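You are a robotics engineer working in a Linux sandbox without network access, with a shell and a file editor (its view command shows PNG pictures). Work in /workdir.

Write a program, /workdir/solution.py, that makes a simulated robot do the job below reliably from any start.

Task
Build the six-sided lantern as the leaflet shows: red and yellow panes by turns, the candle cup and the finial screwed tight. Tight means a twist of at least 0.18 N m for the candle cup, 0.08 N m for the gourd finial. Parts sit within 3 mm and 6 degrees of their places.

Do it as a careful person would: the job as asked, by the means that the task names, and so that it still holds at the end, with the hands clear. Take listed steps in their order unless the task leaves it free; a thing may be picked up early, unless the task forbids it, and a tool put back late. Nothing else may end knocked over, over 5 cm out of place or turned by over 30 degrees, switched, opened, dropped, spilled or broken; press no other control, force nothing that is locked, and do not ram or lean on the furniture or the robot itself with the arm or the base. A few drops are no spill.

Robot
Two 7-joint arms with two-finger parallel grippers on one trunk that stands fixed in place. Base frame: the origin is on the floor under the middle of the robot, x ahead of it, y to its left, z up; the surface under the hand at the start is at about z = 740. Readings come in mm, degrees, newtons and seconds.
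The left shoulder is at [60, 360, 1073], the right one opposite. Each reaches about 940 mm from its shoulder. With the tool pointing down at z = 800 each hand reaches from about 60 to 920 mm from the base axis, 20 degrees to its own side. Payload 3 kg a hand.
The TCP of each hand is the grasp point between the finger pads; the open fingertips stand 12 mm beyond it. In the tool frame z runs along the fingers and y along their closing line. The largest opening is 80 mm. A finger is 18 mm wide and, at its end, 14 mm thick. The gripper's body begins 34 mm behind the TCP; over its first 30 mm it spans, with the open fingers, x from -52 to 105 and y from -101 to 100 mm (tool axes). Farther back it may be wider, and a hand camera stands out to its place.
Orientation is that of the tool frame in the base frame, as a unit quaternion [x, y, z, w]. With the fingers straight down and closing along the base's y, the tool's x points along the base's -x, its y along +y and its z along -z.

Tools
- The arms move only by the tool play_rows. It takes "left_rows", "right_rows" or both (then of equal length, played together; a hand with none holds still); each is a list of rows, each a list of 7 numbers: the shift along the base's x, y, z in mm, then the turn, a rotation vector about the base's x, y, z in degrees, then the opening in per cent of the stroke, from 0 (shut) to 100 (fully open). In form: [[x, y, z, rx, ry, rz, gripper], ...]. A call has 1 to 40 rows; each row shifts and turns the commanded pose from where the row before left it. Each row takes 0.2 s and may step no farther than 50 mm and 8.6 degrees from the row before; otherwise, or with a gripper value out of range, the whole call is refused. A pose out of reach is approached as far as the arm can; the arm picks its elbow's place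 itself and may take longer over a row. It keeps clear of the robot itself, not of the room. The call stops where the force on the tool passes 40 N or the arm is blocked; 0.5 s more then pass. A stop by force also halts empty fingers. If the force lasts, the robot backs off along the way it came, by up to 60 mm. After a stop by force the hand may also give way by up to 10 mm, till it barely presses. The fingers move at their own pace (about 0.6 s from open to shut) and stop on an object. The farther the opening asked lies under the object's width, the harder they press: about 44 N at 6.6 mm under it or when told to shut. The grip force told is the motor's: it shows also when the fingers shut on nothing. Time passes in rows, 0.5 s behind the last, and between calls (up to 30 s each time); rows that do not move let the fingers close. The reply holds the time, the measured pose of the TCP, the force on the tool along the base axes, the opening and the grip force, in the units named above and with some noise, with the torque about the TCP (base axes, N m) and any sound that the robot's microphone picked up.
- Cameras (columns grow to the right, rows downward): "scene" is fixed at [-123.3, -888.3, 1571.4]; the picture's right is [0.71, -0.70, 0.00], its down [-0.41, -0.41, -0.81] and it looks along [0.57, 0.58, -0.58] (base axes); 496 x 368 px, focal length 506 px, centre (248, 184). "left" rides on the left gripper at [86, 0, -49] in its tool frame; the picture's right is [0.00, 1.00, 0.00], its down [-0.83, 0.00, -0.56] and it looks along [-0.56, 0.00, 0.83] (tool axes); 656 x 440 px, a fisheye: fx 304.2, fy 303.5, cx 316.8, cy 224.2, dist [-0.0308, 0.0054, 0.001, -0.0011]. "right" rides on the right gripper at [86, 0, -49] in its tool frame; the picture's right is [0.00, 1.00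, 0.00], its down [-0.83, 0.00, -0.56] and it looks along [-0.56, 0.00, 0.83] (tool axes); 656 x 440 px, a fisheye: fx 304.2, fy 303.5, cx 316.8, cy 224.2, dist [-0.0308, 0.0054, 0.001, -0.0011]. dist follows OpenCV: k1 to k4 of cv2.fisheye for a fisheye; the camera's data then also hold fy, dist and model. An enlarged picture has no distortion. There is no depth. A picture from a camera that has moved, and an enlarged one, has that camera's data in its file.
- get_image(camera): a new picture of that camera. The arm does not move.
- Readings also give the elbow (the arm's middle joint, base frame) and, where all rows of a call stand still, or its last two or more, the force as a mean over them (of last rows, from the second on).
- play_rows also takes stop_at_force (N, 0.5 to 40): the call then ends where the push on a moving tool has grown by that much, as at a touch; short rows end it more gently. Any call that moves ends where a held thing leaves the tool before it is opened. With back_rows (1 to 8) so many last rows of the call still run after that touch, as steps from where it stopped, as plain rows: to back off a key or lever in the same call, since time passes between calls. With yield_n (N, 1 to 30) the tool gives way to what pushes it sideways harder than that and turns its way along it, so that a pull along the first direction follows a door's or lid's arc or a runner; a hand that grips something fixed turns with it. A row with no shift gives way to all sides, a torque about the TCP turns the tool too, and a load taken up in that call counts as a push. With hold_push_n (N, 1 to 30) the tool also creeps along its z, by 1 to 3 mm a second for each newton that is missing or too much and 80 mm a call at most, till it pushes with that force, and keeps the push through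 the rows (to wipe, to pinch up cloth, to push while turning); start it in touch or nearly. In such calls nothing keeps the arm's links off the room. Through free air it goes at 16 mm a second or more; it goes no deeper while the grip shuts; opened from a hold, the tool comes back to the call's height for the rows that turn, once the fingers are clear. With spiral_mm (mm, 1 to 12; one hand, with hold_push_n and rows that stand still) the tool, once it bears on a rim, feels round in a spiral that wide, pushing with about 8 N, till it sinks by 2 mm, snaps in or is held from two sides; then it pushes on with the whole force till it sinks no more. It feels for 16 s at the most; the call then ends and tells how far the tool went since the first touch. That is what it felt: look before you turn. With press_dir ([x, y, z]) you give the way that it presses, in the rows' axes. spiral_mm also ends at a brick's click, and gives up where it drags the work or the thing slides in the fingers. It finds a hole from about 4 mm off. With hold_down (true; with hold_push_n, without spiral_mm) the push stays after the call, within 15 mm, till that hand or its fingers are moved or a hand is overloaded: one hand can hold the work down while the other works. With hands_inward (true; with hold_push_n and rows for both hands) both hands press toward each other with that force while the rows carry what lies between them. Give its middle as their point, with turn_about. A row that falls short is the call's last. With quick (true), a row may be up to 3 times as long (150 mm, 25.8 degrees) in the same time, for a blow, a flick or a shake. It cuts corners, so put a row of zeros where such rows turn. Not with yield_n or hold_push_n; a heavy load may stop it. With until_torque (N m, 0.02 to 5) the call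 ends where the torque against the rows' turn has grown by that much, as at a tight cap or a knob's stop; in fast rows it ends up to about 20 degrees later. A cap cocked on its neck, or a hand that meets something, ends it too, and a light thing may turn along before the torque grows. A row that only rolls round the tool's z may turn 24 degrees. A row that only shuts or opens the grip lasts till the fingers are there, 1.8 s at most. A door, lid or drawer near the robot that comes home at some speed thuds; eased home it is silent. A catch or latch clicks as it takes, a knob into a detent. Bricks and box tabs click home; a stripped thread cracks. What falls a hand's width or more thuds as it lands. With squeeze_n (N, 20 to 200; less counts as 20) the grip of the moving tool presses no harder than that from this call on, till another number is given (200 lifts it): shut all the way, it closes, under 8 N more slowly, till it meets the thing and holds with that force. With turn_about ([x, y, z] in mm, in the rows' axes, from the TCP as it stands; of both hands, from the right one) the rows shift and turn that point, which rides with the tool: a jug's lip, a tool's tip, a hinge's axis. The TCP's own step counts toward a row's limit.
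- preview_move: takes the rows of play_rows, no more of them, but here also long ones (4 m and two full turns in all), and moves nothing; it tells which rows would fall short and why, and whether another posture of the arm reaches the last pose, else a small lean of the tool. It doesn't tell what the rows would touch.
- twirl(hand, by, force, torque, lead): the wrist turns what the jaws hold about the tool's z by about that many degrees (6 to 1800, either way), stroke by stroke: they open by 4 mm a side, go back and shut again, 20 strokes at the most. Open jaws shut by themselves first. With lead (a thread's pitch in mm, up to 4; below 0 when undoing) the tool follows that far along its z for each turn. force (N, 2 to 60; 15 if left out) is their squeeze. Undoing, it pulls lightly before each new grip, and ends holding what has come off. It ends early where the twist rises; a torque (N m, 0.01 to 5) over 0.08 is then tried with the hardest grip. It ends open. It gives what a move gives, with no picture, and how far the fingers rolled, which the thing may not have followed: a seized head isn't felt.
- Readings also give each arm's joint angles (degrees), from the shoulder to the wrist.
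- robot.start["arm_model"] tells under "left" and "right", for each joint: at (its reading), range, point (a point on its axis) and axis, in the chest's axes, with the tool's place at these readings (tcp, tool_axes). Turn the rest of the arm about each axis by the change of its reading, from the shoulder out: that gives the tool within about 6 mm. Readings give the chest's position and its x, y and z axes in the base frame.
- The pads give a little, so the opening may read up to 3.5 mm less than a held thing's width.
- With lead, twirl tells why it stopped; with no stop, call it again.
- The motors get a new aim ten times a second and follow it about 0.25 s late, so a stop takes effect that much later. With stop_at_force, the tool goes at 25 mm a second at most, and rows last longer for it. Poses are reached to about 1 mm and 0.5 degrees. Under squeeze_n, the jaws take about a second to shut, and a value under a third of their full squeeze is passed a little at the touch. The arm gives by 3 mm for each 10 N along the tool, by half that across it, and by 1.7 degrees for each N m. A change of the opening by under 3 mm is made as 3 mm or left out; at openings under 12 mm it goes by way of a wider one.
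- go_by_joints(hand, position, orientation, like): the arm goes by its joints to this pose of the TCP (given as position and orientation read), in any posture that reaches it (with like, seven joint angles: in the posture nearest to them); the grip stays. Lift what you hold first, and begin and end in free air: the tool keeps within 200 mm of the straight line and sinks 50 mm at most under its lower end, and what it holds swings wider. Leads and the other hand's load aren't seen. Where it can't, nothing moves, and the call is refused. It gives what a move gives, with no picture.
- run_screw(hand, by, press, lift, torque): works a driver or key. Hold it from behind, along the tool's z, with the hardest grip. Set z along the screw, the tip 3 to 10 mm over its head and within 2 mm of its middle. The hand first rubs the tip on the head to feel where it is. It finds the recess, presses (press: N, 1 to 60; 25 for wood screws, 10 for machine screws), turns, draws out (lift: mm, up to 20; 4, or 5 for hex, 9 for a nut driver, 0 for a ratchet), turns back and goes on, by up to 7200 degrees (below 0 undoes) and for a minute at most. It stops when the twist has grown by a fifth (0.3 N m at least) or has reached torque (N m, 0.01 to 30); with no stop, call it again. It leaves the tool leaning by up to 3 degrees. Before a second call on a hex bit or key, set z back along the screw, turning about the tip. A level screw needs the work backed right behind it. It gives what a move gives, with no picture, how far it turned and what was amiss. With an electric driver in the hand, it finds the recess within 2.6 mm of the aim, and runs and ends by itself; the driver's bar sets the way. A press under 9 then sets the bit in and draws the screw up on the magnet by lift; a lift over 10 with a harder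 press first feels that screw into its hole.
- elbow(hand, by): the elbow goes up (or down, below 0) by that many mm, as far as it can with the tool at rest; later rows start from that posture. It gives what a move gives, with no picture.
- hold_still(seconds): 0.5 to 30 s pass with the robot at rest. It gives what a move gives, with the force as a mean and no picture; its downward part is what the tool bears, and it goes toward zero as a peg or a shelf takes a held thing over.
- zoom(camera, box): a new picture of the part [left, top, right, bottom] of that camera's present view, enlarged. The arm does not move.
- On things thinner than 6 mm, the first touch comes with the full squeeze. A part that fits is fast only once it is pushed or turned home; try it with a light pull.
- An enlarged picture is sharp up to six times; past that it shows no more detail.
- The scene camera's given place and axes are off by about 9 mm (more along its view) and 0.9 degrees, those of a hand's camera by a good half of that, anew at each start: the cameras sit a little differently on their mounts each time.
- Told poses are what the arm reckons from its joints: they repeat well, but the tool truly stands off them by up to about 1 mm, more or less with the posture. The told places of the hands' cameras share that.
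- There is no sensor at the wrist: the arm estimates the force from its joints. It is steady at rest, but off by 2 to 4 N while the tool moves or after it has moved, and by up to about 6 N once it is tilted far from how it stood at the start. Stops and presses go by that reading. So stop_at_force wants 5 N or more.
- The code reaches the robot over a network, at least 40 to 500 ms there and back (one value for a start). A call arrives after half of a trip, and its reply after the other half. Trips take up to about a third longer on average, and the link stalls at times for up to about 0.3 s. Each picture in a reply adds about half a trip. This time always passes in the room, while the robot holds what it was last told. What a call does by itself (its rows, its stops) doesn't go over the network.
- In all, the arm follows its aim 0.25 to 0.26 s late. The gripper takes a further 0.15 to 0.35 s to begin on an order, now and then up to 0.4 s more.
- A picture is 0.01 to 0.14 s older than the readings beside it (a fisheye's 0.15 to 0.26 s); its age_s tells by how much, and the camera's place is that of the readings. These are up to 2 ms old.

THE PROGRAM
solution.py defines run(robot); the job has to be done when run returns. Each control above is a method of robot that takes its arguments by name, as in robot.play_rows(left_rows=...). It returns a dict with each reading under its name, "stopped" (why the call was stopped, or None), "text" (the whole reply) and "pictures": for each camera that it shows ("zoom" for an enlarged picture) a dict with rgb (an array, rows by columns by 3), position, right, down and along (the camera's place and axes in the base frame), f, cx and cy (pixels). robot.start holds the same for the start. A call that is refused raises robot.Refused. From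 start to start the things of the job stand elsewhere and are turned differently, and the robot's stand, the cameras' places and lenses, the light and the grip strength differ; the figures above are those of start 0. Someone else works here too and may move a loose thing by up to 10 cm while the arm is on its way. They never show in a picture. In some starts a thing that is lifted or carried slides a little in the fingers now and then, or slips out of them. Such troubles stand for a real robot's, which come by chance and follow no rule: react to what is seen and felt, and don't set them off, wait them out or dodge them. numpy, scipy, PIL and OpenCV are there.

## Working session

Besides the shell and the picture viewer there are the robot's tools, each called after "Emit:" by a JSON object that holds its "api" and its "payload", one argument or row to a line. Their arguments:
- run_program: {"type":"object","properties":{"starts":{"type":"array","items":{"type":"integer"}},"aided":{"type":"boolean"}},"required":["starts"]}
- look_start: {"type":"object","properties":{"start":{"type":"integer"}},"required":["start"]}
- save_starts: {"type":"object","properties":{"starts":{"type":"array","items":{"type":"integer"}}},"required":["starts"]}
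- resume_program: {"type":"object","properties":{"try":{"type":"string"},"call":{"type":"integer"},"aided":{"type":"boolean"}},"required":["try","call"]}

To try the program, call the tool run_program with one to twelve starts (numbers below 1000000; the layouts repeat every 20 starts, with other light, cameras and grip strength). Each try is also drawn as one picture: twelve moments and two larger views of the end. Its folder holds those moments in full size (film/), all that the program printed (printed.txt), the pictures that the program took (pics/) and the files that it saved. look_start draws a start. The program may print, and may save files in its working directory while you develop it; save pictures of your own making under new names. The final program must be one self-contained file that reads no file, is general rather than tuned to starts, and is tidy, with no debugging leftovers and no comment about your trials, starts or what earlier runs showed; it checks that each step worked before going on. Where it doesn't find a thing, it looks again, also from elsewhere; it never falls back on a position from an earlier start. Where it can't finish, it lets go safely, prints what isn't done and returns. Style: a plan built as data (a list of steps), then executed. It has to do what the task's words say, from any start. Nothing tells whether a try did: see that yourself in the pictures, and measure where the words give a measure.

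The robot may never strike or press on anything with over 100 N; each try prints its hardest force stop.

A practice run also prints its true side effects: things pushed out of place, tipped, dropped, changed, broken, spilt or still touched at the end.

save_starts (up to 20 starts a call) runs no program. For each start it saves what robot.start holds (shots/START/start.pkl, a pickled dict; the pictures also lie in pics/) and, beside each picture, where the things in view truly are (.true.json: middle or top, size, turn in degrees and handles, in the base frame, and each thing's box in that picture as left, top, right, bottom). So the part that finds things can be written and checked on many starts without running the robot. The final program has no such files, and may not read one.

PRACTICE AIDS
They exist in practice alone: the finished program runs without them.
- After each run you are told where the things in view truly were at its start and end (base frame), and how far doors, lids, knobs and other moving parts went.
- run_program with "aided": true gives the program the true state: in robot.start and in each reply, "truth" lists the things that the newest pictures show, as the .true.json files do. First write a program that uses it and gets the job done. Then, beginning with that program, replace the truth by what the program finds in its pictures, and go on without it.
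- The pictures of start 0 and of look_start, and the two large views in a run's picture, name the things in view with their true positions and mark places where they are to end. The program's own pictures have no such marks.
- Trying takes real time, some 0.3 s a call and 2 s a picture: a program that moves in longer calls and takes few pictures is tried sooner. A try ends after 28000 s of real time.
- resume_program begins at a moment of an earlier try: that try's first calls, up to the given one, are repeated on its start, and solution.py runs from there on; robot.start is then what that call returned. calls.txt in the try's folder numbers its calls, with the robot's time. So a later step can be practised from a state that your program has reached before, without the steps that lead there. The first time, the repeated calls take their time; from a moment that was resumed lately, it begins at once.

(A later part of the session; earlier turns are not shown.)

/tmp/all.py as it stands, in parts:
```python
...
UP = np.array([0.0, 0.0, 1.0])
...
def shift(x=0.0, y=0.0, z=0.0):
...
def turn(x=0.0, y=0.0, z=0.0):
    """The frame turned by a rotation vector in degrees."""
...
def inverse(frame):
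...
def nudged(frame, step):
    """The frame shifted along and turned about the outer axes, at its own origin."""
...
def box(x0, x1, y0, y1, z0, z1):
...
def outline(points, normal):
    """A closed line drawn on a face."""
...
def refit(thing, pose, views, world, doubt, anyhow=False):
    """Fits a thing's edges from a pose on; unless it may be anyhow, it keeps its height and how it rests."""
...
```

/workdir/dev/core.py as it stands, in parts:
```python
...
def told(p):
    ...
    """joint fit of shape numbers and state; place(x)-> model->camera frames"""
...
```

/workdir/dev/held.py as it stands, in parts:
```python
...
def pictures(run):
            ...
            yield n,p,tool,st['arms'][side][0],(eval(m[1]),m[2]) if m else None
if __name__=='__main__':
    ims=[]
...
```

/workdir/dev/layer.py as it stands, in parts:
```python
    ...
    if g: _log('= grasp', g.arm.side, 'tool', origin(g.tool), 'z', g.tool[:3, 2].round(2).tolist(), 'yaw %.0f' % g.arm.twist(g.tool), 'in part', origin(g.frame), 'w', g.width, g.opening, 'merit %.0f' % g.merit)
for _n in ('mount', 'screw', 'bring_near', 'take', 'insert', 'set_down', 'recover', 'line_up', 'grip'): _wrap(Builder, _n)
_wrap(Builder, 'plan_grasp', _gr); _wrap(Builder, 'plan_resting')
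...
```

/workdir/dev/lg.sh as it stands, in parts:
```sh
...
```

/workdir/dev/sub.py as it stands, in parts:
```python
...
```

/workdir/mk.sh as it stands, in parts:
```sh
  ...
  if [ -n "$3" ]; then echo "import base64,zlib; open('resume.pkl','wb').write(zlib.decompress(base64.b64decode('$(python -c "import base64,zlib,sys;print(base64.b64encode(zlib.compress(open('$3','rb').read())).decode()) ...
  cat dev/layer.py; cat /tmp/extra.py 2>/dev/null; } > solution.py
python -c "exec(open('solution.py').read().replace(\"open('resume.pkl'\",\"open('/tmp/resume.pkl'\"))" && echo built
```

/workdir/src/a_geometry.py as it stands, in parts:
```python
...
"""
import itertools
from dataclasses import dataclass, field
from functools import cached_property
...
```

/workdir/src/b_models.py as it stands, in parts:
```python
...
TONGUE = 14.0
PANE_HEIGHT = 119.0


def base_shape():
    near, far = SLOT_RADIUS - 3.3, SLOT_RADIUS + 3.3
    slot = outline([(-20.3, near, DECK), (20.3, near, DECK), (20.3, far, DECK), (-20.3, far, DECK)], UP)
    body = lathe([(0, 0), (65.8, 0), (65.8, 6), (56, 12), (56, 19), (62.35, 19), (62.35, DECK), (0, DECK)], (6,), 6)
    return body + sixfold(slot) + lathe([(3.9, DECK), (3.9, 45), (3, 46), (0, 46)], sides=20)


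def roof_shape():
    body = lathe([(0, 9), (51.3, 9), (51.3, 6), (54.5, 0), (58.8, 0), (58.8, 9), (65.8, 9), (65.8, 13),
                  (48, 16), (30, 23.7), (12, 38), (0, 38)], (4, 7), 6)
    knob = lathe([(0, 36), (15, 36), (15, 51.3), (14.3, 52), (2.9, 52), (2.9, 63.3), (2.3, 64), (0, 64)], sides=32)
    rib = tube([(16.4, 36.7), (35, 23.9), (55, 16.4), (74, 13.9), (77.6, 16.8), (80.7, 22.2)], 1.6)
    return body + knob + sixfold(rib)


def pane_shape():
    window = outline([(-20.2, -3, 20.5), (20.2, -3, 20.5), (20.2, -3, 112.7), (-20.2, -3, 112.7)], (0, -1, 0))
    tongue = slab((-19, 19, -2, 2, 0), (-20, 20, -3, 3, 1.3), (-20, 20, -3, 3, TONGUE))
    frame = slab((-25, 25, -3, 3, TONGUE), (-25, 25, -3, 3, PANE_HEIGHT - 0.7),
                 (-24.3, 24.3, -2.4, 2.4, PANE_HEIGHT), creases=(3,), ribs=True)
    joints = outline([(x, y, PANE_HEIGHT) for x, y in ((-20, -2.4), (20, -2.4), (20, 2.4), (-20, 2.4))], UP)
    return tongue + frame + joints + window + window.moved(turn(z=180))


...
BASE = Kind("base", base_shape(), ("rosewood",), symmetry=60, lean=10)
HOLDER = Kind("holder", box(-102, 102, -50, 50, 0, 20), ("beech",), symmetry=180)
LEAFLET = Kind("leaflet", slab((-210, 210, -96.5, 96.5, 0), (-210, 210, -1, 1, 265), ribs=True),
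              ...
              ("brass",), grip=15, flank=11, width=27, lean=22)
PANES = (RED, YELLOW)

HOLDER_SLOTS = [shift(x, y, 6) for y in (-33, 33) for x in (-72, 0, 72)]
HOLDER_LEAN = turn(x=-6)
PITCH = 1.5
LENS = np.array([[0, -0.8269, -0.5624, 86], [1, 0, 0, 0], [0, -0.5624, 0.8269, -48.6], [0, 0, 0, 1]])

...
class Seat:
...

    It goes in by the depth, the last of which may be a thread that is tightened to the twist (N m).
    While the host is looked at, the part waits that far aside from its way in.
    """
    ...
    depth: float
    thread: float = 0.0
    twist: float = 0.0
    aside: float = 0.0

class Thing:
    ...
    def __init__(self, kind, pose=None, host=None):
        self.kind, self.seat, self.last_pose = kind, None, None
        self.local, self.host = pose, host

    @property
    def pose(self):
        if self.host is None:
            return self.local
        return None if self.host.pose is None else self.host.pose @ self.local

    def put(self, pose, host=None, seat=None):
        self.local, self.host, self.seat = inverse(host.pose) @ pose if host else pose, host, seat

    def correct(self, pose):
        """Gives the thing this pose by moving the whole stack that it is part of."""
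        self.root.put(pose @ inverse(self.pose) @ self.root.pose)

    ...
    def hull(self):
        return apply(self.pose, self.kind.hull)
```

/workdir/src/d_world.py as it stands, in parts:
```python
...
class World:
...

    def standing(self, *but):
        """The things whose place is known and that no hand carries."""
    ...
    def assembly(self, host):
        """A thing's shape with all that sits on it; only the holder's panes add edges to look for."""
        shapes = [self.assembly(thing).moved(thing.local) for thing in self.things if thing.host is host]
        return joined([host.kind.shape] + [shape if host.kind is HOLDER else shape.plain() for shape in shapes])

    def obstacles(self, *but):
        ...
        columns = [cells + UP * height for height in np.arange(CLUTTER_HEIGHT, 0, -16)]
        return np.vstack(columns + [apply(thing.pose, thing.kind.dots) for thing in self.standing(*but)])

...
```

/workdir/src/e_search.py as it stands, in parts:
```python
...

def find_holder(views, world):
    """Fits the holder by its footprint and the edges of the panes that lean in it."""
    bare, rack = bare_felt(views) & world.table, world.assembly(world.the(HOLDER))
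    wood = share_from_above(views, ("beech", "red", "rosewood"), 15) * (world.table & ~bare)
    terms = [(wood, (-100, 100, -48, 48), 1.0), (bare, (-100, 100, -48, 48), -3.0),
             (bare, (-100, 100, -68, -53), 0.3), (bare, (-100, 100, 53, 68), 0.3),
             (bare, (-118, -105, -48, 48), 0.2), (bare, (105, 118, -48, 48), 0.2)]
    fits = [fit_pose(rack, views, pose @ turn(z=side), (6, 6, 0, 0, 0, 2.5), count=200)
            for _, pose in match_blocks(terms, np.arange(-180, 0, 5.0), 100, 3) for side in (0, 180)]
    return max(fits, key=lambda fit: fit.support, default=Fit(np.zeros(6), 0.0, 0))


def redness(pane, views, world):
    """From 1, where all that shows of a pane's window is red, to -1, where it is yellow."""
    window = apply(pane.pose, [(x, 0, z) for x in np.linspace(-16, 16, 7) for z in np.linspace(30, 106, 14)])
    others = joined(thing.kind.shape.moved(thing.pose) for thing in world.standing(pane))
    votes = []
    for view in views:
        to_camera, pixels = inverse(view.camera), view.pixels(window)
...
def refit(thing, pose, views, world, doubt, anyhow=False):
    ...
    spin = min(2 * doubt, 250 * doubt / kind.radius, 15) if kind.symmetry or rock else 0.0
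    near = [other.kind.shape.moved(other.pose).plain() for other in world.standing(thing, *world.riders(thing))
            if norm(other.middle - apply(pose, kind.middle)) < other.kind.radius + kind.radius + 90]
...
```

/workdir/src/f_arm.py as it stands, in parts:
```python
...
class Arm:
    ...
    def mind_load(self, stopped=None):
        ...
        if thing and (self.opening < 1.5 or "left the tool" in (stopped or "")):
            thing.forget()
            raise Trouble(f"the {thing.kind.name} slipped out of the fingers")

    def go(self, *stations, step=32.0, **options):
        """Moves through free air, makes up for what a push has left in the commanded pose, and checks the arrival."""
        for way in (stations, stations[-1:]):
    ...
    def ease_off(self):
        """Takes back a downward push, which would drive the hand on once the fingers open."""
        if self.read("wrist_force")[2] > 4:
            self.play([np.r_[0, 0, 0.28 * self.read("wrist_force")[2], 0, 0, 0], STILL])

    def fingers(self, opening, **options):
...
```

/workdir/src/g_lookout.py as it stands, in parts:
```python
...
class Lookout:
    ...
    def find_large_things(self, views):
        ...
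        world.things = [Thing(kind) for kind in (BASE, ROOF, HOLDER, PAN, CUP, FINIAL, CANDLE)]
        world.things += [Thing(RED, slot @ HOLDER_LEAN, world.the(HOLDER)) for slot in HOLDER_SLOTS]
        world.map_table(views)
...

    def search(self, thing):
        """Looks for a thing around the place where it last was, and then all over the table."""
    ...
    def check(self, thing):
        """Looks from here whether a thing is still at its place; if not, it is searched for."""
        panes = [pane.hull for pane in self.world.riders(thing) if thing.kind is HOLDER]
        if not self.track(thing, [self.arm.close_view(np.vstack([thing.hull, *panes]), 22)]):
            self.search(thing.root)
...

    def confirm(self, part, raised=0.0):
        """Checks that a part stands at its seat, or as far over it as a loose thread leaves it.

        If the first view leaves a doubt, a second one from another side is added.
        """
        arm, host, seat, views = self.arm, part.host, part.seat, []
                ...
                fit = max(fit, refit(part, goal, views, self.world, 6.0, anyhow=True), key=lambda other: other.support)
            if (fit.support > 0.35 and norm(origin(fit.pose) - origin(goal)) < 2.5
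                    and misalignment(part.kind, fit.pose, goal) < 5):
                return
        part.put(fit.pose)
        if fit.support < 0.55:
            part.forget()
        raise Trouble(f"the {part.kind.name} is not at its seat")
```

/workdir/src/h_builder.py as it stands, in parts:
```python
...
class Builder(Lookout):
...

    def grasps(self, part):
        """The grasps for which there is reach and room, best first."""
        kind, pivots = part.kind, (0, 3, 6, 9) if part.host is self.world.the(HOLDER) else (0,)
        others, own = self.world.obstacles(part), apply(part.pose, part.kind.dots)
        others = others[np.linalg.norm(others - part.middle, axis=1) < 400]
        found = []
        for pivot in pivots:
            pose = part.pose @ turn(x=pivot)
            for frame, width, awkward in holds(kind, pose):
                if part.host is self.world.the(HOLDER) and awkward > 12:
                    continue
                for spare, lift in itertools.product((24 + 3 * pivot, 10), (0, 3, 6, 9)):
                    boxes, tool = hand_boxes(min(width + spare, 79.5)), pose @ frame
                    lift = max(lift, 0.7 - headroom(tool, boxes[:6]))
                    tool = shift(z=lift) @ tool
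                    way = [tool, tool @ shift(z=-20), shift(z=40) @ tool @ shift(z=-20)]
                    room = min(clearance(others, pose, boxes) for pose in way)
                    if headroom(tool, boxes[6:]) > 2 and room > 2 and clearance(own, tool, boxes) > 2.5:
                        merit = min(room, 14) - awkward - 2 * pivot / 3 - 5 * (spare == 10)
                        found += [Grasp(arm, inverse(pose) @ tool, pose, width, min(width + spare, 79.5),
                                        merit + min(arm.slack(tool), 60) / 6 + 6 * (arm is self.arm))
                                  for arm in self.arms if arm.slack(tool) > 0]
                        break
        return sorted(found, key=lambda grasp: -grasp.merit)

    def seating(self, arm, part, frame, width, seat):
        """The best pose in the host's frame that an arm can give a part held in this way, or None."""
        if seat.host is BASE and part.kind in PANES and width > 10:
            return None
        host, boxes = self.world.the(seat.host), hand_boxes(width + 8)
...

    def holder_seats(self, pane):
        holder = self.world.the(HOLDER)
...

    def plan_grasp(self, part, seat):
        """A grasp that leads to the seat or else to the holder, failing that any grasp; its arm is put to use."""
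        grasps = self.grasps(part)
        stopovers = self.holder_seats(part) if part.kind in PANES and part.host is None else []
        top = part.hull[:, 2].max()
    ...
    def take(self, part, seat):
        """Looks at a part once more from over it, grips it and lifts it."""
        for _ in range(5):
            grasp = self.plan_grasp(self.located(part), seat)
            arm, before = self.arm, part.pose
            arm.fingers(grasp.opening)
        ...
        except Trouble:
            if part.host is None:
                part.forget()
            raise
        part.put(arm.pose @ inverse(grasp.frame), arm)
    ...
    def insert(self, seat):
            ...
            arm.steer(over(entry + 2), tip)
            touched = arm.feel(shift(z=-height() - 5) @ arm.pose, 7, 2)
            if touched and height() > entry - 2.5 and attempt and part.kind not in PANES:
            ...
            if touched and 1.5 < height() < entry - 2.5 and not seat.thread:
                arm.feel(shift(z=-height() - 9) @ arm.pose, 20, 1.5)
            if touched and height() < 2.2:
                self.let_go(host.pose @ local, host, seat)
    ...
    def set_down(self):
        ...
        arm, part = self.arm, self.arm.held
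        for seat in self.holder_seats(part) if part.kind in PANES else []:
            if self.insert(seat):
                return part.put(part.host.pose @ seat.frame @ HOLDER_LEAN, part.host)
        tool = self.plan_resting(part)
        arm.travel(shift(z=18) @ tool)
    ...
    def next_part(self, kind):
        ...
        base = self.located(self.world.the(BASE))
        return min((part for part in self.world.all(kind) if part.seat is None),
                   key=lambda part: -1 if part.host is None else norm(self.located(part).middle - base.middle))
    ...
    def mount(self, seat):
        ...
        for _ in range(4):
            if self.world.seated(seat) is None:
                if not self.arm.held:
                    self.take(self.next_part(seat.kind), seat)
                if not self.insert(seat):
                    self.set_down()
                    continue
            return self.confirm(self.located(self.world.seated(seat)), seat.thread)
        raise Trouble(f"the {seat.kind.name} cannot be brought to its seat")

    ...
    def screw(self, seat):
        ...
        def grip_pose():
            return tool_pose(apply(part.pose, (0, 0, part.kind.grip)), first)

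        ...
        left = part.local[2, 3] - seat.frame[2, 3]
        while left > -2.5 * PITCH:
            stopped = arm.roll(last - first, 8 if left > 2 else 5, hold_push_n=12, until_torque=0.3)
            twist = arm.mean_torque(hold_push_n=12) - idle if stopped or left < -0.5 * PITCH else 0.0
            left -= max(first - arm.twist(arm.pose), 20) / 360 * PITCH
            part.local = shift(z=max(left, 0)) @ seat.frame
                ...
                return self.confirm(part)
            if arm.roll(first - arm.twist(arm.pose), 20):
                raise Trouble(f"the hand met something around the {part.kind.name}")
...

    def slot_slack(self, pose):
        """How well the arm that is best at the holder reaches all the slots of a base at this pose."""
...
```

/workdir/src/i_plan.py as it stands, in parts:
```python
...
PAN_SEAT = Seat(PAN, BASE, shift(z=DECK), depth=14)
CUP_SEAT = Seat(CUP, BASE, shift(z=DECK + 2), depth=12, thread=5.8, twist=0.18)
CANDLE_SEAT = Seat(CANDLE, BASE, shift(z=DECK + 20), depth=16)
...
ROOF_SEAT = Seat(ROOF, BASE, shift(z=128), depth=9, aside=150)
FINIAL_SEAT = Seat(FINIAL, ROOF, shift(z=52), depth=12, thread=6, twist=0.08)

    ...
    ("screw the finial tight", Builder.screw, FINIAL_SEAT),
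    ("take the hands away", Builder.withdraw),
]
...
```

```bash
cd /workdir && grep "= grasp\|= holder" runs/020_start46/log.txt | sed -n 4,15p | cut -c1-170; ls runs/020_start47/*check_holder* runs/020_start46/*check_holder* | head -30 | tr '\n' ' '; python dev/mont.py runs/020_start47 4 0.55 'o02*check_holder.jpg' '../020_start46/o02*check_holder.jpg' '../020_start46/o03[0-3]*check_holder.jpg'
```

```text
 157  280.7     = grasp right tool [ 506.4 -492.3  782.7] z [-0.0, 0.0, -1.0] yaw 93 in part [ 0.  0. 44.] w 22 46 merit 30
 179  314.6     = grasp right tool [633.   -2.9 857.4] z [-0.1, -0.01, -0.99] yaw 93 in part [  0.   0. 112.] w 6 30 merit 27
 182  318.8     = holder [586.2  68.3 739.1] tilt 0.0 yaw -87.3  | err [ 0.2  0.3 -0.9] true [586.0, 68.0, 750.0] tilt 0 yaw -87.0
 202  345.7     = grasp right tool [564.9  67.3 856.5] z [-0.1, -0.0, -0.99] yaw 93 in part [  0.   0. 112.] w 6 30 merit 27
 205  351.5     = holder [587.5  68.5 739.3] tilt 0.0 yaw -87.1  | err [-0.5 -0.5 -0.7] true [588.0, 69.0, 750.0] tilt 0 yaw -87.0
 229  384.9     = grasp right tool [562.6 139.3 856.7] z [-0.1, -0.01, -0.99] yaw 93 in part [  0.  -0. 112.] w 6 30 merit 27
 232  390.7     = holder [587.2  68.5 739.3] tilt 0.0 yaw -86.7  | err [-0.8 -0.5 -0.7] true [588.0, 69.0, 750.0] tilt 0 yaw -87.0
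 270  440.7     = grasp right tool [570.1  -4.6 856.7] z [-0.1, -0.01, -0.99] yaw 93 in part [  0.  -0. 112.] w 6 30 merit 27
 273  445.8     = holder [587.8  67.7 739.8] tilt 0.0 yaw -87.0  | err [-1.2 -0.3 -0.2] true [589.0, 68.0, 750.0] tilt 0 yaw -86.0
 290  470.1     = grasp right tool [632.4  70.  857.2] z [-0.1, -0.01, -0.99] yaw 93 in part [  0.   0. 112.] w 6 30 merit 27
 293  474.9     = holder [588.2  68.3 739. ] tilt 0.0 yaw -86.8  | err [ 0.2  0.3 -1. ] true [588.0, 68.0, 750.0] tilt 0 yaw -87.0
 341  543.2     = grasp right tool [617.2 142.  857. ] z [-0.0, 0.0, -1.0] yaw 93 in part [  0.   0. 112.] w 6 48 merit 25
runs/020_start46/o0182_check_holder.jpg runs/020_start46/o0205_check_holder.jpg runs/020_start46/o0232_check_holder.jpg runs/020_start46/o0273_check_holder.jpg runs/020_start46/o0293_check_holder.jpg runs/020_start46/o0350_check_holder.jpg runs/020_start46/o0360_check_holder.jpg runs/020_start46/o0370_check_holder.jpg runs/020_start46/o0380_check_holder.jpg runs/020_start46/o0390_check_holder.jpg runs/020_start46/o0402_check_holder.jpg runs/020_start46/o0412_check_holder.jpg runs/020_start46/o0422_check_holder.jpg runs/020_start46/o0432_check_holder.jpg runs/020_start46/o0442_check_holder.jpg runs/020_start46/o0454_check_holder.jpg runs/020_start46/o0464_check_holder.jpg runs/020_start46/o0474_check_holder.jpg runs/020_start46/o0484_check_holder.jpg runs/020_start46/o0494_check_holder.jpg runs/020_start46/o0506_check_holder.jpg runs/020_start46/o0510_check_holder.jpg runs/020_start46/o0514_check_holder.jpg runs/020_start46/o0524_check_holder.jpg runs/020_start46/o0535_check_holder.jpg runs/020_start47/o0252_check_holder.jpg runs/020_start47/o0272_check_holder.jpg runs/020_start47/o0294_check_holder.jpg runs/020_start47/o0321_check_holder.jpg runs/020_start47/o0329_check_holder.jpg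 
```

View /tmp/m.png

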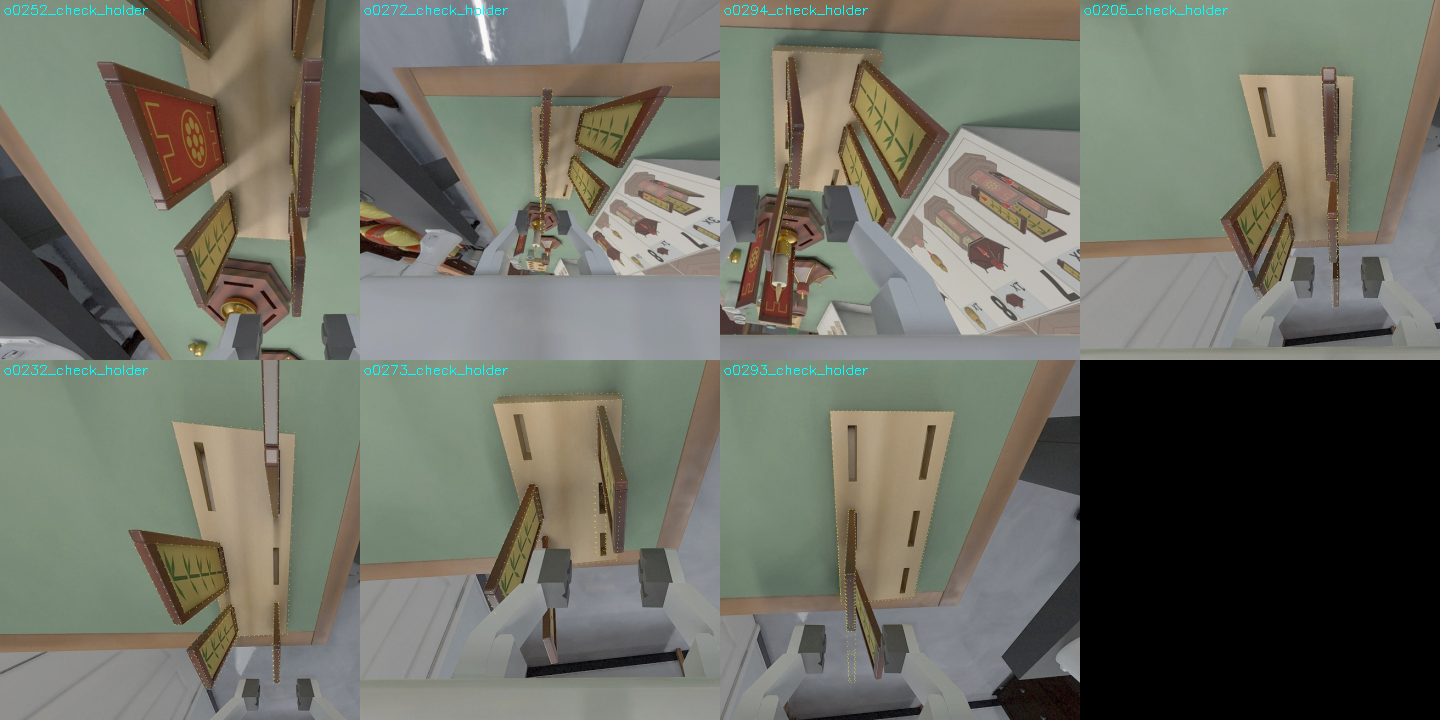

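```bash
cd /workdir && cat > /tmp/t.py <<'E'
exec(open('/workdir/dev/held.py').read().split("if __name__")[0])
def make(a,b,dx,dy,L,W):
    s=box(-L,L,-W,W,0,20)
    for y in(-dy,dy):
        for x in (-dx,0,dx): s=s+outline([(x-a,y-b,20),(x+a,y-b,20),(x+a,y+b,20),(x-a,y+b,20)],UP)
    return s
run='/workdir/runs/020_start46'; z=pictures(run); st=pickle.load(open(run+'/state_11.pkl','rb'))
for n in (344,293):
    p=load(z[n]); tool=told(p)@inverse(LENS); v=View(p,tool,st['arms'][0][0],finger_shapes(48))
    P=shift(588.3,68,739)@turn(z=-86.8)
    shapefit(make,dict(a=20.5,b=3.75,dx=72,dy=33,L=102,W=50),['a','b','dx','dy','L','W'],[v],lambda x:[inverse(v.camera)@nudged(P,x)],[2,2,.3,0,0,1])
E
python /tmp/t.py; cat > dev/ins.py <<'E'
import sys,re,glob
# attempts per insertion
for run in sorted(sum([glob.glob('/workdir/runs/'+a+'*') for a in sys.argv[1:]],[])):
    out=[];n=0
    for l in open(run+'/log.txt'):
        if '>insert' in l: out.append([l.split('>insert')[1].strip().replace('candle cup','cup').replace('drip ','').replace(' pane','')[:6],0])
        if '>line_up' in l and out: out[-1][1]+=1
    print(run[-11:],' '.join('%s:%d'%tuple(o) for o in out))
E
python dev/ins.py 020; W=200 dev/lg.sh 020_start46 296 338 | grep "in hand\|= base\|saf: 7\|saf: 20" | sed 's/pose .*| err/err/'
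```

```text
support 0.94 rms 0.21 {'a': (20.95, 0.1), 'b': (3.75, 0.04), 'dx': (71.67, 0.18), 'dy': (32.89, 0.07), 'L': (101.36, 0.22), 'W': (49.69, 0.09)}
support 0.89 rms 0.22 {'a': (20.93, 0.13), 'b': (3.72, 0.06), 'dx': (71.48, 0.2), 'dy': (32.92, 0.08), 'L': (101.29, 0.2), 'W': (49.62, 0.09)}
020_start42 pan:1 cup:1 candle:1 red:1 red:1 red:1 yellow:1 yellow:1 yellow:1 roof:1 finial:1
020_start46 pan:1 cup:1 candle:1 red:1 red:1 red:2 yellow:1 yellow:4
020_start47 pan:1 cup:1 candle:1 red:1 red:1 red:1 yellow:1
020_start51 pan:1 cup:1 candle:1 red:1 red:1 red:1 yellow:1 yellow:1 yellow:1 roof:1 finial:1
 296 479.8 play 4 {saf: 7} -> [632.4 71.2 856.4] yaw 93 F [-0.3, -0.1, -0.4] w 30.1
 300 488.0 = in hand [ -0.4 -0.3 112. ] [ 0.7 0.3 179.9] err [ 0.7 -0.3 -1. ] true [808.0, -192.0, 845.0] tilt 1 yaw -126.0
 301 488.0 = base [ 747.6 -145.4 739.7] tilt 0.0 yaw 53.8 | err [ 0.6 -1.4 -0.3] true [747.0, -144.0, 763.0] tilt 0 yaw 174.0
 306 496.3 play 12 {saf: 7} -> [ 786.4 -173.1 868.5] yaw 54 F [-0.9, -0.1, 3.2] w 5.9
 310 502.2 = in hand [ -0.4 -0.2 112. ] [ 0.7 0.3 179.9] err [ 0.3 -0.2 -1. ] true [810.0, -191.0, 845.0] tilt 0 yaw -126.0
 311 502.2 = base [ 747.6 -146. 739.8] tilt 0.0 yaw 53.4 | err [ 0.6 -1. -0.2] true [747.0, -145.0, 763.0] tilt 0 yaw 173.0
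 317 511.4 play 12 {saf: 7} -> [ 786.2 -173.4 868.6] yaw 54 F [-0.7, -0.6, 5.6] w 5.9
 321 517.3 = in hand [ -0.4 -0.2 112. ] [ 0.7 0.3 179.7] err [ 0.8 -0.5 -1.8] true [809.0, -192.0, 846.0] tilt 0 yaw -127.0
 322 517.3 = base [ 747.6 -145.8 739.7] tilt 0.0 yaw 53.4 | err [ 0.6 -0.8 -0.3] true [747.0, -145.0, 763.0] tilt 0 yaw 173.0
 328 525.2 play 12 {saf: 7} -> row 5 (right force changed by as much as was [ 785.6 -174.6 882.4] yaw 53 F [-0.7, -1.0, 0.2] w 5.9
 331 529.8 = in hand [ -0.5 -0.2 111.9] [ 0.9 0.3 179.9] err [ 0.3 0.5 -1.8] true [809.0, -193.0, 846.0] tilt 0 yaw -127.0
 332 529.8 = base [ 747.4 -145.8 739.6] tilt 0.0 yaw 53.4 | err [ 0.4 -0.8 -0.4] true [747.0, -145.0, 763.0] tilt 0 yaw 173.0
 336 537.3 play 12 {saf: 7} -> row 12 (right force changed by as much as wa [ 786.8 -172.1 868.6] yaw 53 F [0.5, -1.4, -1.1] w 5.9
```

```bash
cd /workdir && python - <<'E'
import sys; sys.path.insert(0,'dev')
from sub import *
sub('src/b_models.py',
('''PANE_HEIGHT = 119.0


def base_shape():
    near, far = SLOT_RADIUS - 3.3, SLOT_RADIUS + 3.3
    slot = outline([(-20.3, near, DECK), (20.3, near, DECK), (20.3, far, DECK), (-20.3, far, DECK)], UP)
''','''PANE_HEIGHT = 119.0
HOLDER_SLOTS = [shift(x, y, 6) for y in (-33, 33) for x in (-72, 0, 72)]
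PLAY = 6.5


def leaning(angle):
    """A pane in its slot of the holder, where it leans by up to the play, at first towards +y."""
    return shift(z=TONGUE / 2) @ turn(x=-angle) @ shift(z=-TONGUE / 2)


def rectangle(length, width):
    return outline([(x * length / 2, y * width / 2, 0) for x, y in ((-1, -1), (1, -1), (1, 1), (-1, 1))], UP)


def holder_shape():
    slots = [rectangle(42, 7.5).moved(slot @ shift(z=TONGUE)) for slot in HOLDER_SLOTS]
    return box(-102, 102, -50, 50, 0, 20) + joined(slots)


def base_shape():
    slot = rectangle(40.6, 6.6).moved(shift(0, SLOT_RADIUS, DECK))
'''),
('''    joints = outline([(x, y, PANE_HEIGHT) for x, y in ((-20, -2.4), (20, -2.4), (20, 2.4), (-20, 2.4))], UP)
''','''    joints = rectangle(40, 4.8).moved(shift(z=PANE_HEIGHT))
'''),
('Kind("holder", box(-102, 102, -50, 50, 0, 20),','Kind("holder", holder_shape(),'),
('''PANES = (RED, YELLOW)

HOLDER_SLOTS = [shift(x, y, 6) for y in (-33, 33) for x in (-72, 0, 72)]
HOLDER_LEAN = turn(x=-6)
PITCH = 1.5
''','''PANES = (RED, YELLOW)
SWAY = Kind("room of a pane in the holder", slab((-26, 26, -4, 4, TONGUE), (-26, 26, -16, 16, PANE_HEIGHT)), ())

'''),
('''    It goes in by the depth, the last of which may be a thread that is tightened to the twist (N m).
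''','''    It goes in by the depth, the last of which may be a thread with a pitch that is tightened to the twist (N m).
'''),
('''    thread: float = 0.0
''','''    thread: float = 0.0
    pitch: float = 0.0
'''),
('''        self.kind, self.seat, self.last_pose = kind, None, None
''','''        self.kind, self.seat, self.goal, self.last_pose = kind, None, None, None
'''),
('''    @property
    def middle(self):''','''    @property
    def stowed(self):
        """Whether it stands in the holder."""
        return isinstance(self.host, Thing) and self.host.kind is HOLDER

    @property
    def body(self):
        """The kind whose shape takes up all the room that the thing may take."""
        return SWAY if self.stowed else self.kind

    @property
    def middle(self):'''),
('return apply(self.pose, self.kind.hull)','return apply(self.pose, self.body.hull)'))
sub('src/d_world.py',
('''        """A thing's shape with all that sits on it; only the holder's panes add edges to look for."""
        shapes = [self.assembly(thing).moved(thing.local) for thing in self.things if thing.host is host]
        return joined([host.kind.shape] + [shape if host.kind is HOLDER else shape.plain() for shape in shapes])
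''','''        """A thing's shape with all that sits on it, which hides edges but adds none."""
        return joined([host.kind.shape] + [thing.body.shape.moved(inverse(host.pose) @ thing.pose).plain()
                                           for thing in self.riders(host)])
'''),
('apply(thing.pose, thing.kind.dots) for thing in self.standing(*but)','apply(thing.pose, thing.body.dots) for thing in self.standing(*but)'),
('''    def standing(self, *but):''','''    def holder_seats(self, part):
        """The free slots of the holder as seats for a part, if it is a pane."""
        taken = [origin(pane.local) for pane in self.things if pane.stowed and pane is not part]
        return [Seat(part.kind, HOLDER, slot, TONGUE) for slot in HOLDER_SLOTS
                if part.kind in PANES and all(norm(origin(slot) - point) > 20 for point in taken)]

    def standing(self, *but):'''))
sub('src/d_world.py',('''        return joined([host.kind.shape] + [thing.body.shape.moved(inverse(host.pose) @ thing.pose).plain()
                                           for thing in self.riders(host)])
''','''        load = [(SWAY.shape if thing.stowed else self.assembly(thing)).moved(thing.local).plain()
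                for thing in self.things if thing.host is host]
        return joined([host.kind.shape] + load)
'''))
cut('src/e_search.py','def find_holder','def redness','''def find_holder(views, world):
    """Fits the holder by its footprint and its edges: at first with those of its panes, later near where it was."""
    holder, bare = world.the(HOLDER), bare_felt(views) & world.table
    wood = share_from_above(views, ("beech", "red", "rosewood"), 15) * (world.table & ~bare)
    terms = [(wood, (-100, 100, -48, 48), 1.0), (bare, (-100, 100, -48, 48), -3.0),
             (bare, (-100, 100, -68, -53), 0.3), (bare, (-100, 100, 53, 68), 0.3),
             (bare, (-118, -105, -48, 48), 0.2), (bare, (105, 118, -48, 48), 0.2)]
    poses = [pose @ turn(z=side) for _, pose in match_blocks(terms, np.arange(-180, 0, 5.0), 100, 3) for side in (0, 180)]
    if holder.last_pose is None:
        shape = HOLDER.shape + joined(RED.shape.moved(slot @ leaning(6)) for slot in HOLDER_SLOTS)
    else:
        shape = world.assembly(holder)
        poses = [pose for pose in poses + [holder.last_pose] if norm(difference(pose, holder.last_pose)) < 160]
    fits = [fit_pose(shape, views, pose, (6, 6, 0, 0, 0, 2.5), count=200) for pose in poses]
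    return max(fits, key=lambda fit: fit.support, default=Fit(np.zeros(6), 0.0, 0))


''')
sub('src/e_search.py',
('''    window = apply(pane.pose, [(x, 0, z) for x in np.linspace(-16, 16, 7) for z in np.linspace(30, 106, 14)])
    others = joined(thing.kind.shape.moved(thing.pose) for thing in world.standing(pane))
''','''    window = apply(pane.pose @ leaning(6), [(x, 0, z) for x in np.linspace(-16, 16, 7) for z in np.linspace(30, 106, 14)])
    others = joined(thing.kind.shape.moved(thing.pose @ leaning(6 * thing.stowed)) for thing in world.standing(pane))
'''),
('near = [other.kind.shape.moved(other.pose).plain()','near = [other.body.shape.moved(other.pose).plain()'))
sub('src/f_arm.py',('''        if self.read("wrist_force")[2] > 4:
            self.play([np.r_[0, 0, 0.28 * self.read("wrist_force")[2], 0, 0, 0], STILL])
''','''        for _ in range(3):
            push = min(self.read("wrist_force")[2], 15)
            if push > 3.5:
                self.play([np.r_[0, 0, 0.35 * push, 0, 0, 0]])
'''))
sub('src/g_lookout.py',('Thing(RED, slot @ HOLDER_LEAN, world.the(HOLDER))','Thing(RED, slot, world.the(HOLDER))'),
('''        thing.forget()
        if thing.last_pose is not None:
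''','''        thing.forget()
        if thing.last_pose is not None:
            if self.fell_into_seat(thing):
                return
'''),
('''    def search(self, thing):''','''    def fell_into_seat(self, thing):
        """Looks whether a lost part stands in its seat or in the holder, if it was last over one of them."""
        for seat in filter(None, [thing.goal, *self.world.holder_seats(thing)]):
            host = self.world.the(seat.host)
            if host.pose is not None and norm((origin(host.pose @ seat.frame) - origin(thing.last_pose))[:2]) < 25:
                thing.put(host.pose @ shift(z=seat.thread) @ seat.frame, host, seat)
                with contextlib.suppress(Trouble):
                    self.confirm(thing, seat.thread)
                return thing.pose is not None
        return False

    def search(self, thing):'''),
('''        panes = [pane.hull for pane in self.world.riders(thing) if thing.kind is HOLDER]
        if not self.track(thing, [self.arm.close_view(np.vstack([thing.hull, *panes]), 22)]):''','''        if not self.track(thing, [self.arm.close_view(thing.hull, 22)]):'''),
('''        """Checks that a part stands at its seat, or as far over it as a loose thread leaves it.

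        If the first view leaves a doubt, a second one from another side is added.
        """''','''        """Returns a part's pose if it stands at its seat, or as far over it as a loose thread leaves it.

        If the first view leaves a doubt, a second one from another side is added.
        """'''),
('''                    and misalignment(part.kind, fit.pose, goal) < 5):
                return
''','''                    and misalignment(part.kind, fit.pose, goal) < 5 + PLAY * (part.stowed or part.kind is ROOF)):
                return fit.pose
'''))
sub('src/a_geometry.py',('import itertools\nfrom dataclasses import dataclass, field','import contextlib\nimport itertools\nfrom dataclasses import dataclass'))
cut('src/h_builder.py','    def grasps(self','    def seating(','''    def grasps(self, part):
        """The grasps for which there is reach and room, best first.

        For a pane in the holder the fingers open wide enough for any lean, and they best set it upright.
        """
        others, own = self.world.obstacles(part), apply(part.pose, part.kind.dots)
        others = others[np.linalg.norm(others - part.middle, axis=1) < 400]
        found = []
        for lean in (0, -3, 3, -6, 6) if part.stowed else (0,):
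            pose = part.pose @ leaning(lean)
            spares = [3.7 * (PLAY + abs(lean)) + spare for spare in (14, 7)] if part.stowed else [24, 10]
            for frame, width, awkward in holds(part.kind, pose):
                if part.stowed and (awkward > 12 or width > part.kind.width):
                    continue
                for spare, lift in itertools.product(spares, (0, 3, 6, 9)):
                    opening, tool = min(width + spare, 79.5), pose @ frame
                    boxes = hand_boxes(opening)
                    tool = shift(z=max(lift, 0.7 - headroom(tool, boxes[:6]))) @ tool
                    way = [tool, tool @ shift(z=-20), shift(z=40) @ tool @ shift(z=-20)]
                    room = min(clearance(others, station, boxes) for station in way)
                    if headroom(tool, boxes[6:]) > 2 and room > 2 and clearance(own, tool, boxes) > 2.5:
                        merit = min(room, 14) - awkward - abs(lean) - 5 * (spare < spares[0]) - lift * part.stowed
                        found += [Grasp(arm, inverse(pose) @ tool, pose, width, opening,
                                        merit + min(arm.slack(tool), 60) / 6 + 6 * (arm is self.arm))
                                  for arm in self.arms if arm.slack(tool) > 0]
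                        break
        return sorted(found, key=lambda grasp: -grasp.merit)

''')
cut('src/h_builder.py','    def holder_seats(','    def plan_grasp(','')
sub('src/h_builder.py',
('stopovers = self.holder_seats(part) if part.kind in PANES and part.host is None else []','stopovers = [] if part.stowed else self.world.holder_seats(part)'),
('''        for seat in self.holder_seats(part) if part.kind in PANES else []:
            if self.insert(seat):
                return part.put(part.host.pose @ seat.frame @ HOLDER_LEAN, part.host)
''','''        if any(self.insert(seat) for seat in self.world.holder_seats(part)):
            return
'''),
('''        """Looks at a part once more from over it, grips it and lifts it."""
        for _ in range(5):
            grasp = self.plan_grasp(self.located(part), seat)
''','''        """Looks at a part once more from over it, grips it and lifts it, unless it turns up at its seat."""
        part.goal = seat
        for _ in range(5):
            if self.located(part).seat is seat:
                return
            grasp = self.plan_grasp(part, seat)
'''),
('''            if part.host is None:
                part.forget()
            raise''','''            part.forget()
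            raise'''),
('touched = arm.feel(shift(z=-height() - 5) @ arm.pose, 7, 2)','touched = arm.feel(shift(z=-height() - 10) @ arm.pose, 7, 2)'),
('arm.feel(shift(z=-height() - 9) @ arm.pose, 20, 1.5)','arm.feel(shift(z=-height() - 13) @ arm.pose, 20, 1.5)'),
('if touched and height() < 2.2:','if touched and -4.5 < height() < 2.2:'),
('if part.seat is None),','if part.seat is None or part.stowed),'),
('''            if self.world.seated(seat) is None:
                if not self.arm.held:
                    self.take(self.next_part(seat.kind), seat)
                if not self.insert(seat):
                    self.set_down()
                    continue
            return self.confirm(self.located(self.world.seated(seat)), seat.thread)
''','''            if not self.world.seated(seat) and not self.arm.held:
                self.take(self.next_part(seat.kind), seat)
            if self.world.seated(seat) or self.insert(seat):
                return self.confirm(self.located(self.world.seated(seat)), seat.thread)
            self.set_down()
'''),
('return tool_pose(apply(part.pose, (0, 0, part.kind.grip)), first)','return tool_pose(apply(part.pose, (0, 0, part.kind.grip + 2.5)), first)'),
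('-2.5 * PITCH','-2.5 * seat.pitch'),('-0.5 * PITCH','-0.5 * seat.pitch'),('360 * PITCH','360 * seat.pitch'),('8 if left > 2 else 5','8 if left > 1.3 * seat.pitch else 5'),
('if arm.roll(first - arm.twist(arm.pose), 20):','if arm.roll(first - arm.twist(arm.pose), 15):'),
('''    def slot_slack(''','''    def square(self, seat):
        """Turns the roof back by its knob as far as the tightening has turned it along on the panes."""
        roof = self.located(self.world.the(seat.kind))
        for _ in range(4):
            roof.put(roof.host.pose @ seat.frame, roof.host, seat)
            pose, goal = self.confirm(roof), roof.pose
            angle = wrap(bearing(goal[:3, 0]) - bearing(pose[:3, 0]), 60)
            if abs(angle) < 2:
                return
            arm = self.arm
            tool = tool_pose(apply(pose, (0, 0, 59)), np.mean(self.sweep(arm, self.world.the(FINIAL))))
            arm.fingers(ROOF.width + 16)
            arm.travel(shift(z=45) @ tool)
            self.grip(tool, ROOF.width)
            arm.play([np.r_[0, 0, 1.5, 0, 0, 0]])
            arm.roll(angle, 2)
            arm.feel(shift(z=-3) @ arm.pose, 6, 1.5)
            arm.ease_off()
            arm.fingers(ROOF.width + 10)
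            arm.rise(45)
        raise Trouble("the roof does not sit square on the panes")

    def slot_slack('''),
)
sub('src/i_plan.py',('thread=5.8, twist','thread=5.8, pitch=1.5, twist'),('thread=6, twist','thread=6, pitch=1.0, twist'),
('''    ("take the hands away"''','''    ("square the roof", Builder.square, ROOF_SEAT),
    ("take the hands away"'''))
sub('dev/layer.py',("'mount', 'screw',","'mount', 'square', 'screw',"))
E
cat > /tmp/extra.py <<'E'
def run(robot):
    r = robot.hold_still(seconds=.5); robot.start.update({k: v for k, v in r.items() if k != 'pictures'})
    robot.start['pictures'] = {s: robot.get_image(camera=s)['pictures'][s] for s in HANDS}; robot.start.setdefault('chest position', [0, 0, 1073])
    b=Builder(robot); _restore(b,_STATE); arm=b.arm; w=b.world
    b.square(ROOF_SEAT)
    fin=w.the(FINIAL); tool=tool_pose(apply(fin.pose,(0,0,17.5)),150)
    arm.fingers(40); arm.travel(shift(z=40)@tool); b.grip(tool,27)
    for push,sq in((12,40),(20,70),(28,120),(30,200)):
        arm.fingers(0,squeeze_n=sq)
        t=arm.mean_torque(hold_push_n=push); t=arm.mean_torque(hold_push_n=push)
        r=robot.get_image(camera='right'); print(push,sq,'torque %.2f'%t,[(x['name'][:14],x['yaw']) for x in r['truth'] if 'finial' in x['name'] or 'roof' in x['name'] or 'base' in x['name']])
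    arm.ease_off(); arm.fingers(40); arm.rise(50)
E
./mk.sh 99 15 runs/020_start51/state_15.pkl
```

```text
built
```

Emit:
{"api": "resume_program", "payload": {
  "try": "020_start51",
  "call": 625,
  "aided": true
}}

```text
start 51: the program ran to its end; ended at 1363 s after 118 calls; force stops 0; side effects: none; picture: runs/022_start51/film.png
truly, at the start (base frame, mm): lantern base middle [784.0, -127.0, 763.0], turned 178.0 degrees; drip pan middle [619.0, -85.0, 746.0], turned 116.0 degrees; battery candle middle [653.0, -214.0, 775.0], turned 124.0 degrees; red lantern pane middle [735.0, 133.0, 806.0], turned -91.0 degrees; yellow lantern pane middle [801.0, 132.0, 806.0], turned -91.0 degrees; red lantern pane middle [734.0, 61.0, 806.0], turned -91.0 degrees; yellow lantern pane middle [800.0, 60.0, 806.0], turned -91.0 degrees; red lantern pane middle [800.0, -12.0, 806.0], turned -91.0 degrees; yellow lantern pane middle [734.0, -11.0, 806.0], turned -91.0 degrees; lantern roof middle [796.0, -332.0, 772.0], turned 113.0 degrees; candle cup middle [669.0, -330.0, 757.0], turned 153.0 degrees; gourd finial middle [537.0, -218.0, 753.0], turned -170.0 degrees; panel holder middle [762.0, 61.0, 750.0], turned -91.0 degrees; small pitcher middle [598.0, -510.0, 771.0], turned -110.0 degrees; steel infuser middle [703.0, -480.0, 759.0], turned -90.0 degrees
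truly, at the end (base frame, mm): lantern base middle [601.0, -75.0, 763.0], turned 161.0 degrees; red lantern pane middle [646.0, -66.0, 818.0], turned -80.0 degrees; yellow lantern pane middle [615.0, -31.0, 818.0], turned -20.0 degrees; red lantern pane middle [569.0, -40.0, 818.0], turned -140.0 degrees; yellow lantern pane middle [631.0, -110.0, 818.0], turned -140.0 degrees; red lantern pane middle [585.0, -119.0, 818.0], turned -20.0 degrees; yellow lantern pane middle [554.0, -84.0, 818.0], turned -80.0 degrees; lantern roof middle [600.0, -75.0, 900.0], turned 150.0 degrees; gourd finial middle [600.0, -76.0, 940.0], turned 75.0 degrees; panel holder middle [761.0, 61.0, 750.0], turned -90.0 degrees
12 40 torque 0.30 [('lantern base', 164.0), ('lantern roof', 157.0), ('gourd finial', 81.0)]
20 70 torque 0.61 [('lantern base', 163.0), ('lantern roof', 153.0), ('gourd finial', 77.0)]
28 120 torque 0.28 [('lantern base', 162.0), ('lantern roof', 151.0), ('gourd finial', 76.0)]
30 200 torque 0.45 [('lantern base', 161.0), ('lantern roof', 149.0), ('gourd finial', 74.0)]
```

```bash
cd /workdir && W=200 dev/lg.sh 022_start51 0 9999 | cut -c1-190 | head -60; cat runs/022_start51/printed.txt | tail -3
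```

```text
 625 0.0 >square roof
 625 0.0 >confirm roof
 627 1207.3 fits ['0.67', '0.83'] state [ 0.4 0. -1. 0.4 0.1 -5.7]
 627 1207.3 = roof [598.9 -76.6 867.9] tilt 0.0 yaw 43.9 | err [-0.1 -0.6 -0.1] true [599.0, -76.0, 900.0] tilt 0 yaw 159.0
 632 1220.7 play 4 {saf: 7} -> [599.3 -76.8 925. ] yaw 78 F [0.6, 0.1, -1.6] w 46.4
 636 1226.9 play 3 {saf: 6} -> [599.1 -76.4 924.7] yaw 84 F [1.0, -0.5, 1.1] w 28.7
 638 1230.6 >confirm roof
 640 1232.6 fits ['0.85', '0.83'] state [ 0. 1.8 -1.1 -0.2 -0. 0. ]
 640 1232.6 = roof [598.7 -77.7 867.9] tilt 0.0 yaw 43.9 | err [-0.3 -1.7 -0.1] true [599.0, -76.0, 900.0] tilt 0 yaw 164.0
 645 1243.4 play 3 {saf: 7} -> [598.8 -77.5 937.7] yaw 150 F [0.6, -0.1, 0.8] w 39.6
 657 1259.4 mean torque 0.40 [599.5 -76.6 936.5] yaw 135
 667 1272.0 mean torque 0.30 [599.2 -76.6 934.6] yaw 119
 678 1286.3 mean torque 0.23 [600.2 -76.5 934.1] yaw 103
 688 1299.4 mean torque 0.61 [599.8 -76.2 934. ] yaw 88
 699 1314.1 mean torque 0.45 [600.1 -76.1 933.9] yaw 71
 709 1326.6 mean torque 0.28 [600.1 -76.6 934. ] yaw 55
 720 1341.1 mean torque 0.47 [600.9 -75.5 933.8] yaw 39
 730 1353.5 mean torque 0.45 [601.1 -74.7 933.8] yaw 23
20 70 torque 0.61 [('lantern base', 163.0), ('lantern roof', 153.0), ('gourd finial', 77.0)]
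28 120 torque 0.28 [('lantern base', 162.0), ('lantern roof', 151.0), ('gourd finial', 76.0)]
30 200 torque 0.45 [('lantern base', 161.0), ('lantern roof', 149.0), ('gourd finial', 74.0)]
```

```bash
cd /workdir && cat > dev/falsepos.py <<'E'
exec(open('/workdir/dev/held.py').read().split("if __name__")[0])
S=[x[2] for x in PLAN if len(x)>2]; K={k.name:k for k in (BASE,HOLDER,LEAFLET,ROOF,RED,YELLOW,PAN,CUP,CANDLE,FINIAL)}
def world(st):
    w=World(); w.things=[Thing(K[t[0]],t[1]) for t in st['things']]
    for t,(_,_,h,s,l) in zip(w.things,st['things']): t.host=None if h is None or isinstance(h,str) else w.things[h]; t.seat=None if s is None else S[s]
    w.table,w.clutter,w.seen=st['maps']; return w
if __name__=='__main__':
  for run in sys.argv[1:]:
    run='/workdir/runs/'+run; z=pictures(run); out=[]
    for k in (2,5,6,7,8,9,10,11,12,13):
        if not os.path.exists(run+'/state_%02d.pkl'%k): continue
        st=pickle.load(open(run+'/state_%02d.pkl'%k,'rb')); w=world(st); n=max(c for c in z if c<=st['n']); a=st['arms'][st['arm']=='left']
        p=load(z[n]); tool=told(p)@inverse(LENS); v=View(p,tool,a[0],finger_shapes(40),a[2])
        seat=PLAN[k][2]; part=next(t for t in w.all(seat.kind) if t.seat is None); host=w.the(seat.host); goal=shift(z=seat.thread)@host.pose@seat.frame
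        part.put(goal,host,seat); f=refit(part,goal,[v],w,1.0,True); g=refit(part,goal,[v],w,6.0,True)
        out.append('%s %.2f(%.0f,%.0f) %.2f'%(seat.kind.name[:8],f.support,norm(origin(f.pose)-origin(goal)),misalignment(seat.kind,f.pose,goal),g.support))
    print(' | '.join(out))
E
python dev/falsepos.py 020_start42 020_start51 020_start46; grep -h -A2 ">confirm" runs/020_*/log.txt | grep -v "^--" | awk '/>confirm/{n=$4} /fits/{gsub(/[\[\]\047,]/,""); for(i=1;i<=NF;i++) if($i=="state") v[n]=v[n]" "$(i-1)} END{for(k in v) print k, v[k]}'
```

```text
candle c 0.20(2,2) 0.20 | candle 0.20(1,1) 0.26 | red pane 0.14(1,2) 0.17 | red pane 0.27(2,3) 0.30 | red pane 0.14(1,1) 0.12 | yellow p 0.33(2,7) 0.35 | yellow p 0.19(2,2) 0.24 | yellow p 0.33(1,1) 0.39 | roof 0.20(2,4) 0.41 | finial 0.14(1,0) 0.35
candle c 0.13(1,2) 0.23 | candle 0.15(1,2) 0.27 | red pane 0.23(2,1) 0.21 | red pane 0.05(1,0) 0.17 | red pane 0.35(4,3) 0.56 | yellow p 0.52(2,2) 0.92 | yellow p 0.28(0,0) 0.27 | yellow p 0.38(1,1) 0.51 | roof 0.26(1,3) 0.43 | finial 0.10(2,3) 0.40
candle c 0.16(2,2) 0.25 | candle 0.15(2,1) 0.26 | red pane 0.13(1,1) 0.21 | red pane 0.15(1,2) 0.43 | red pane 0.09(5,4) 0.42 | yellow p 0.36(1,2) 0.86 | yellow p 0.54(1,1) 0.34 | yellow p 0.14(1,1) 0.41
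finial  0.92 0.87 0.87 0.86
red  0.67 0.70 0.65 0.60 0.68 0.61 0.70 0.66 0.68 0.69 0.69 0.72
yellow  0.65 0.68 0.72 0.73 0.71 0.74 0.70 0.78 0.70
drip  0.91 0.90 0.90 0.91
candle  0.94 0.92 0.89 0.91 0.89 0.90 0.89 0.87 0.91 0.93 0.89 0.89
roof  0.81 0.82
```

```bash
cd /workdir && python - <<'E'
import sys; sys.path.insert(0,'dev')
from sub import *
sub('src/g_lookout.py',('def confirm(self, part, raised=0.0):','def confirm(self, part, raised=0.0, proof=0.4):'),
('self.confirm(thing, seat.thread)','self.confirm(thing, seat.thread, proof=0.55)'),
('''            if (fit.support > 0.35 and norm(origin(fit.pose) - origin(goal)) < 2.5''','''            if (fit.support > proof and fit.marks > 50 and norm(origin(fit.pose) - origin(goal)) < 2.5'''),
('''        if fit.support < 0.55:
            part.forget()''','''        if fit.support < 0.6 or fit.marks < 100:
            part.forget()'''))
E
rm /tmp/extra.py; ./mk.sh
```

```text
built
```

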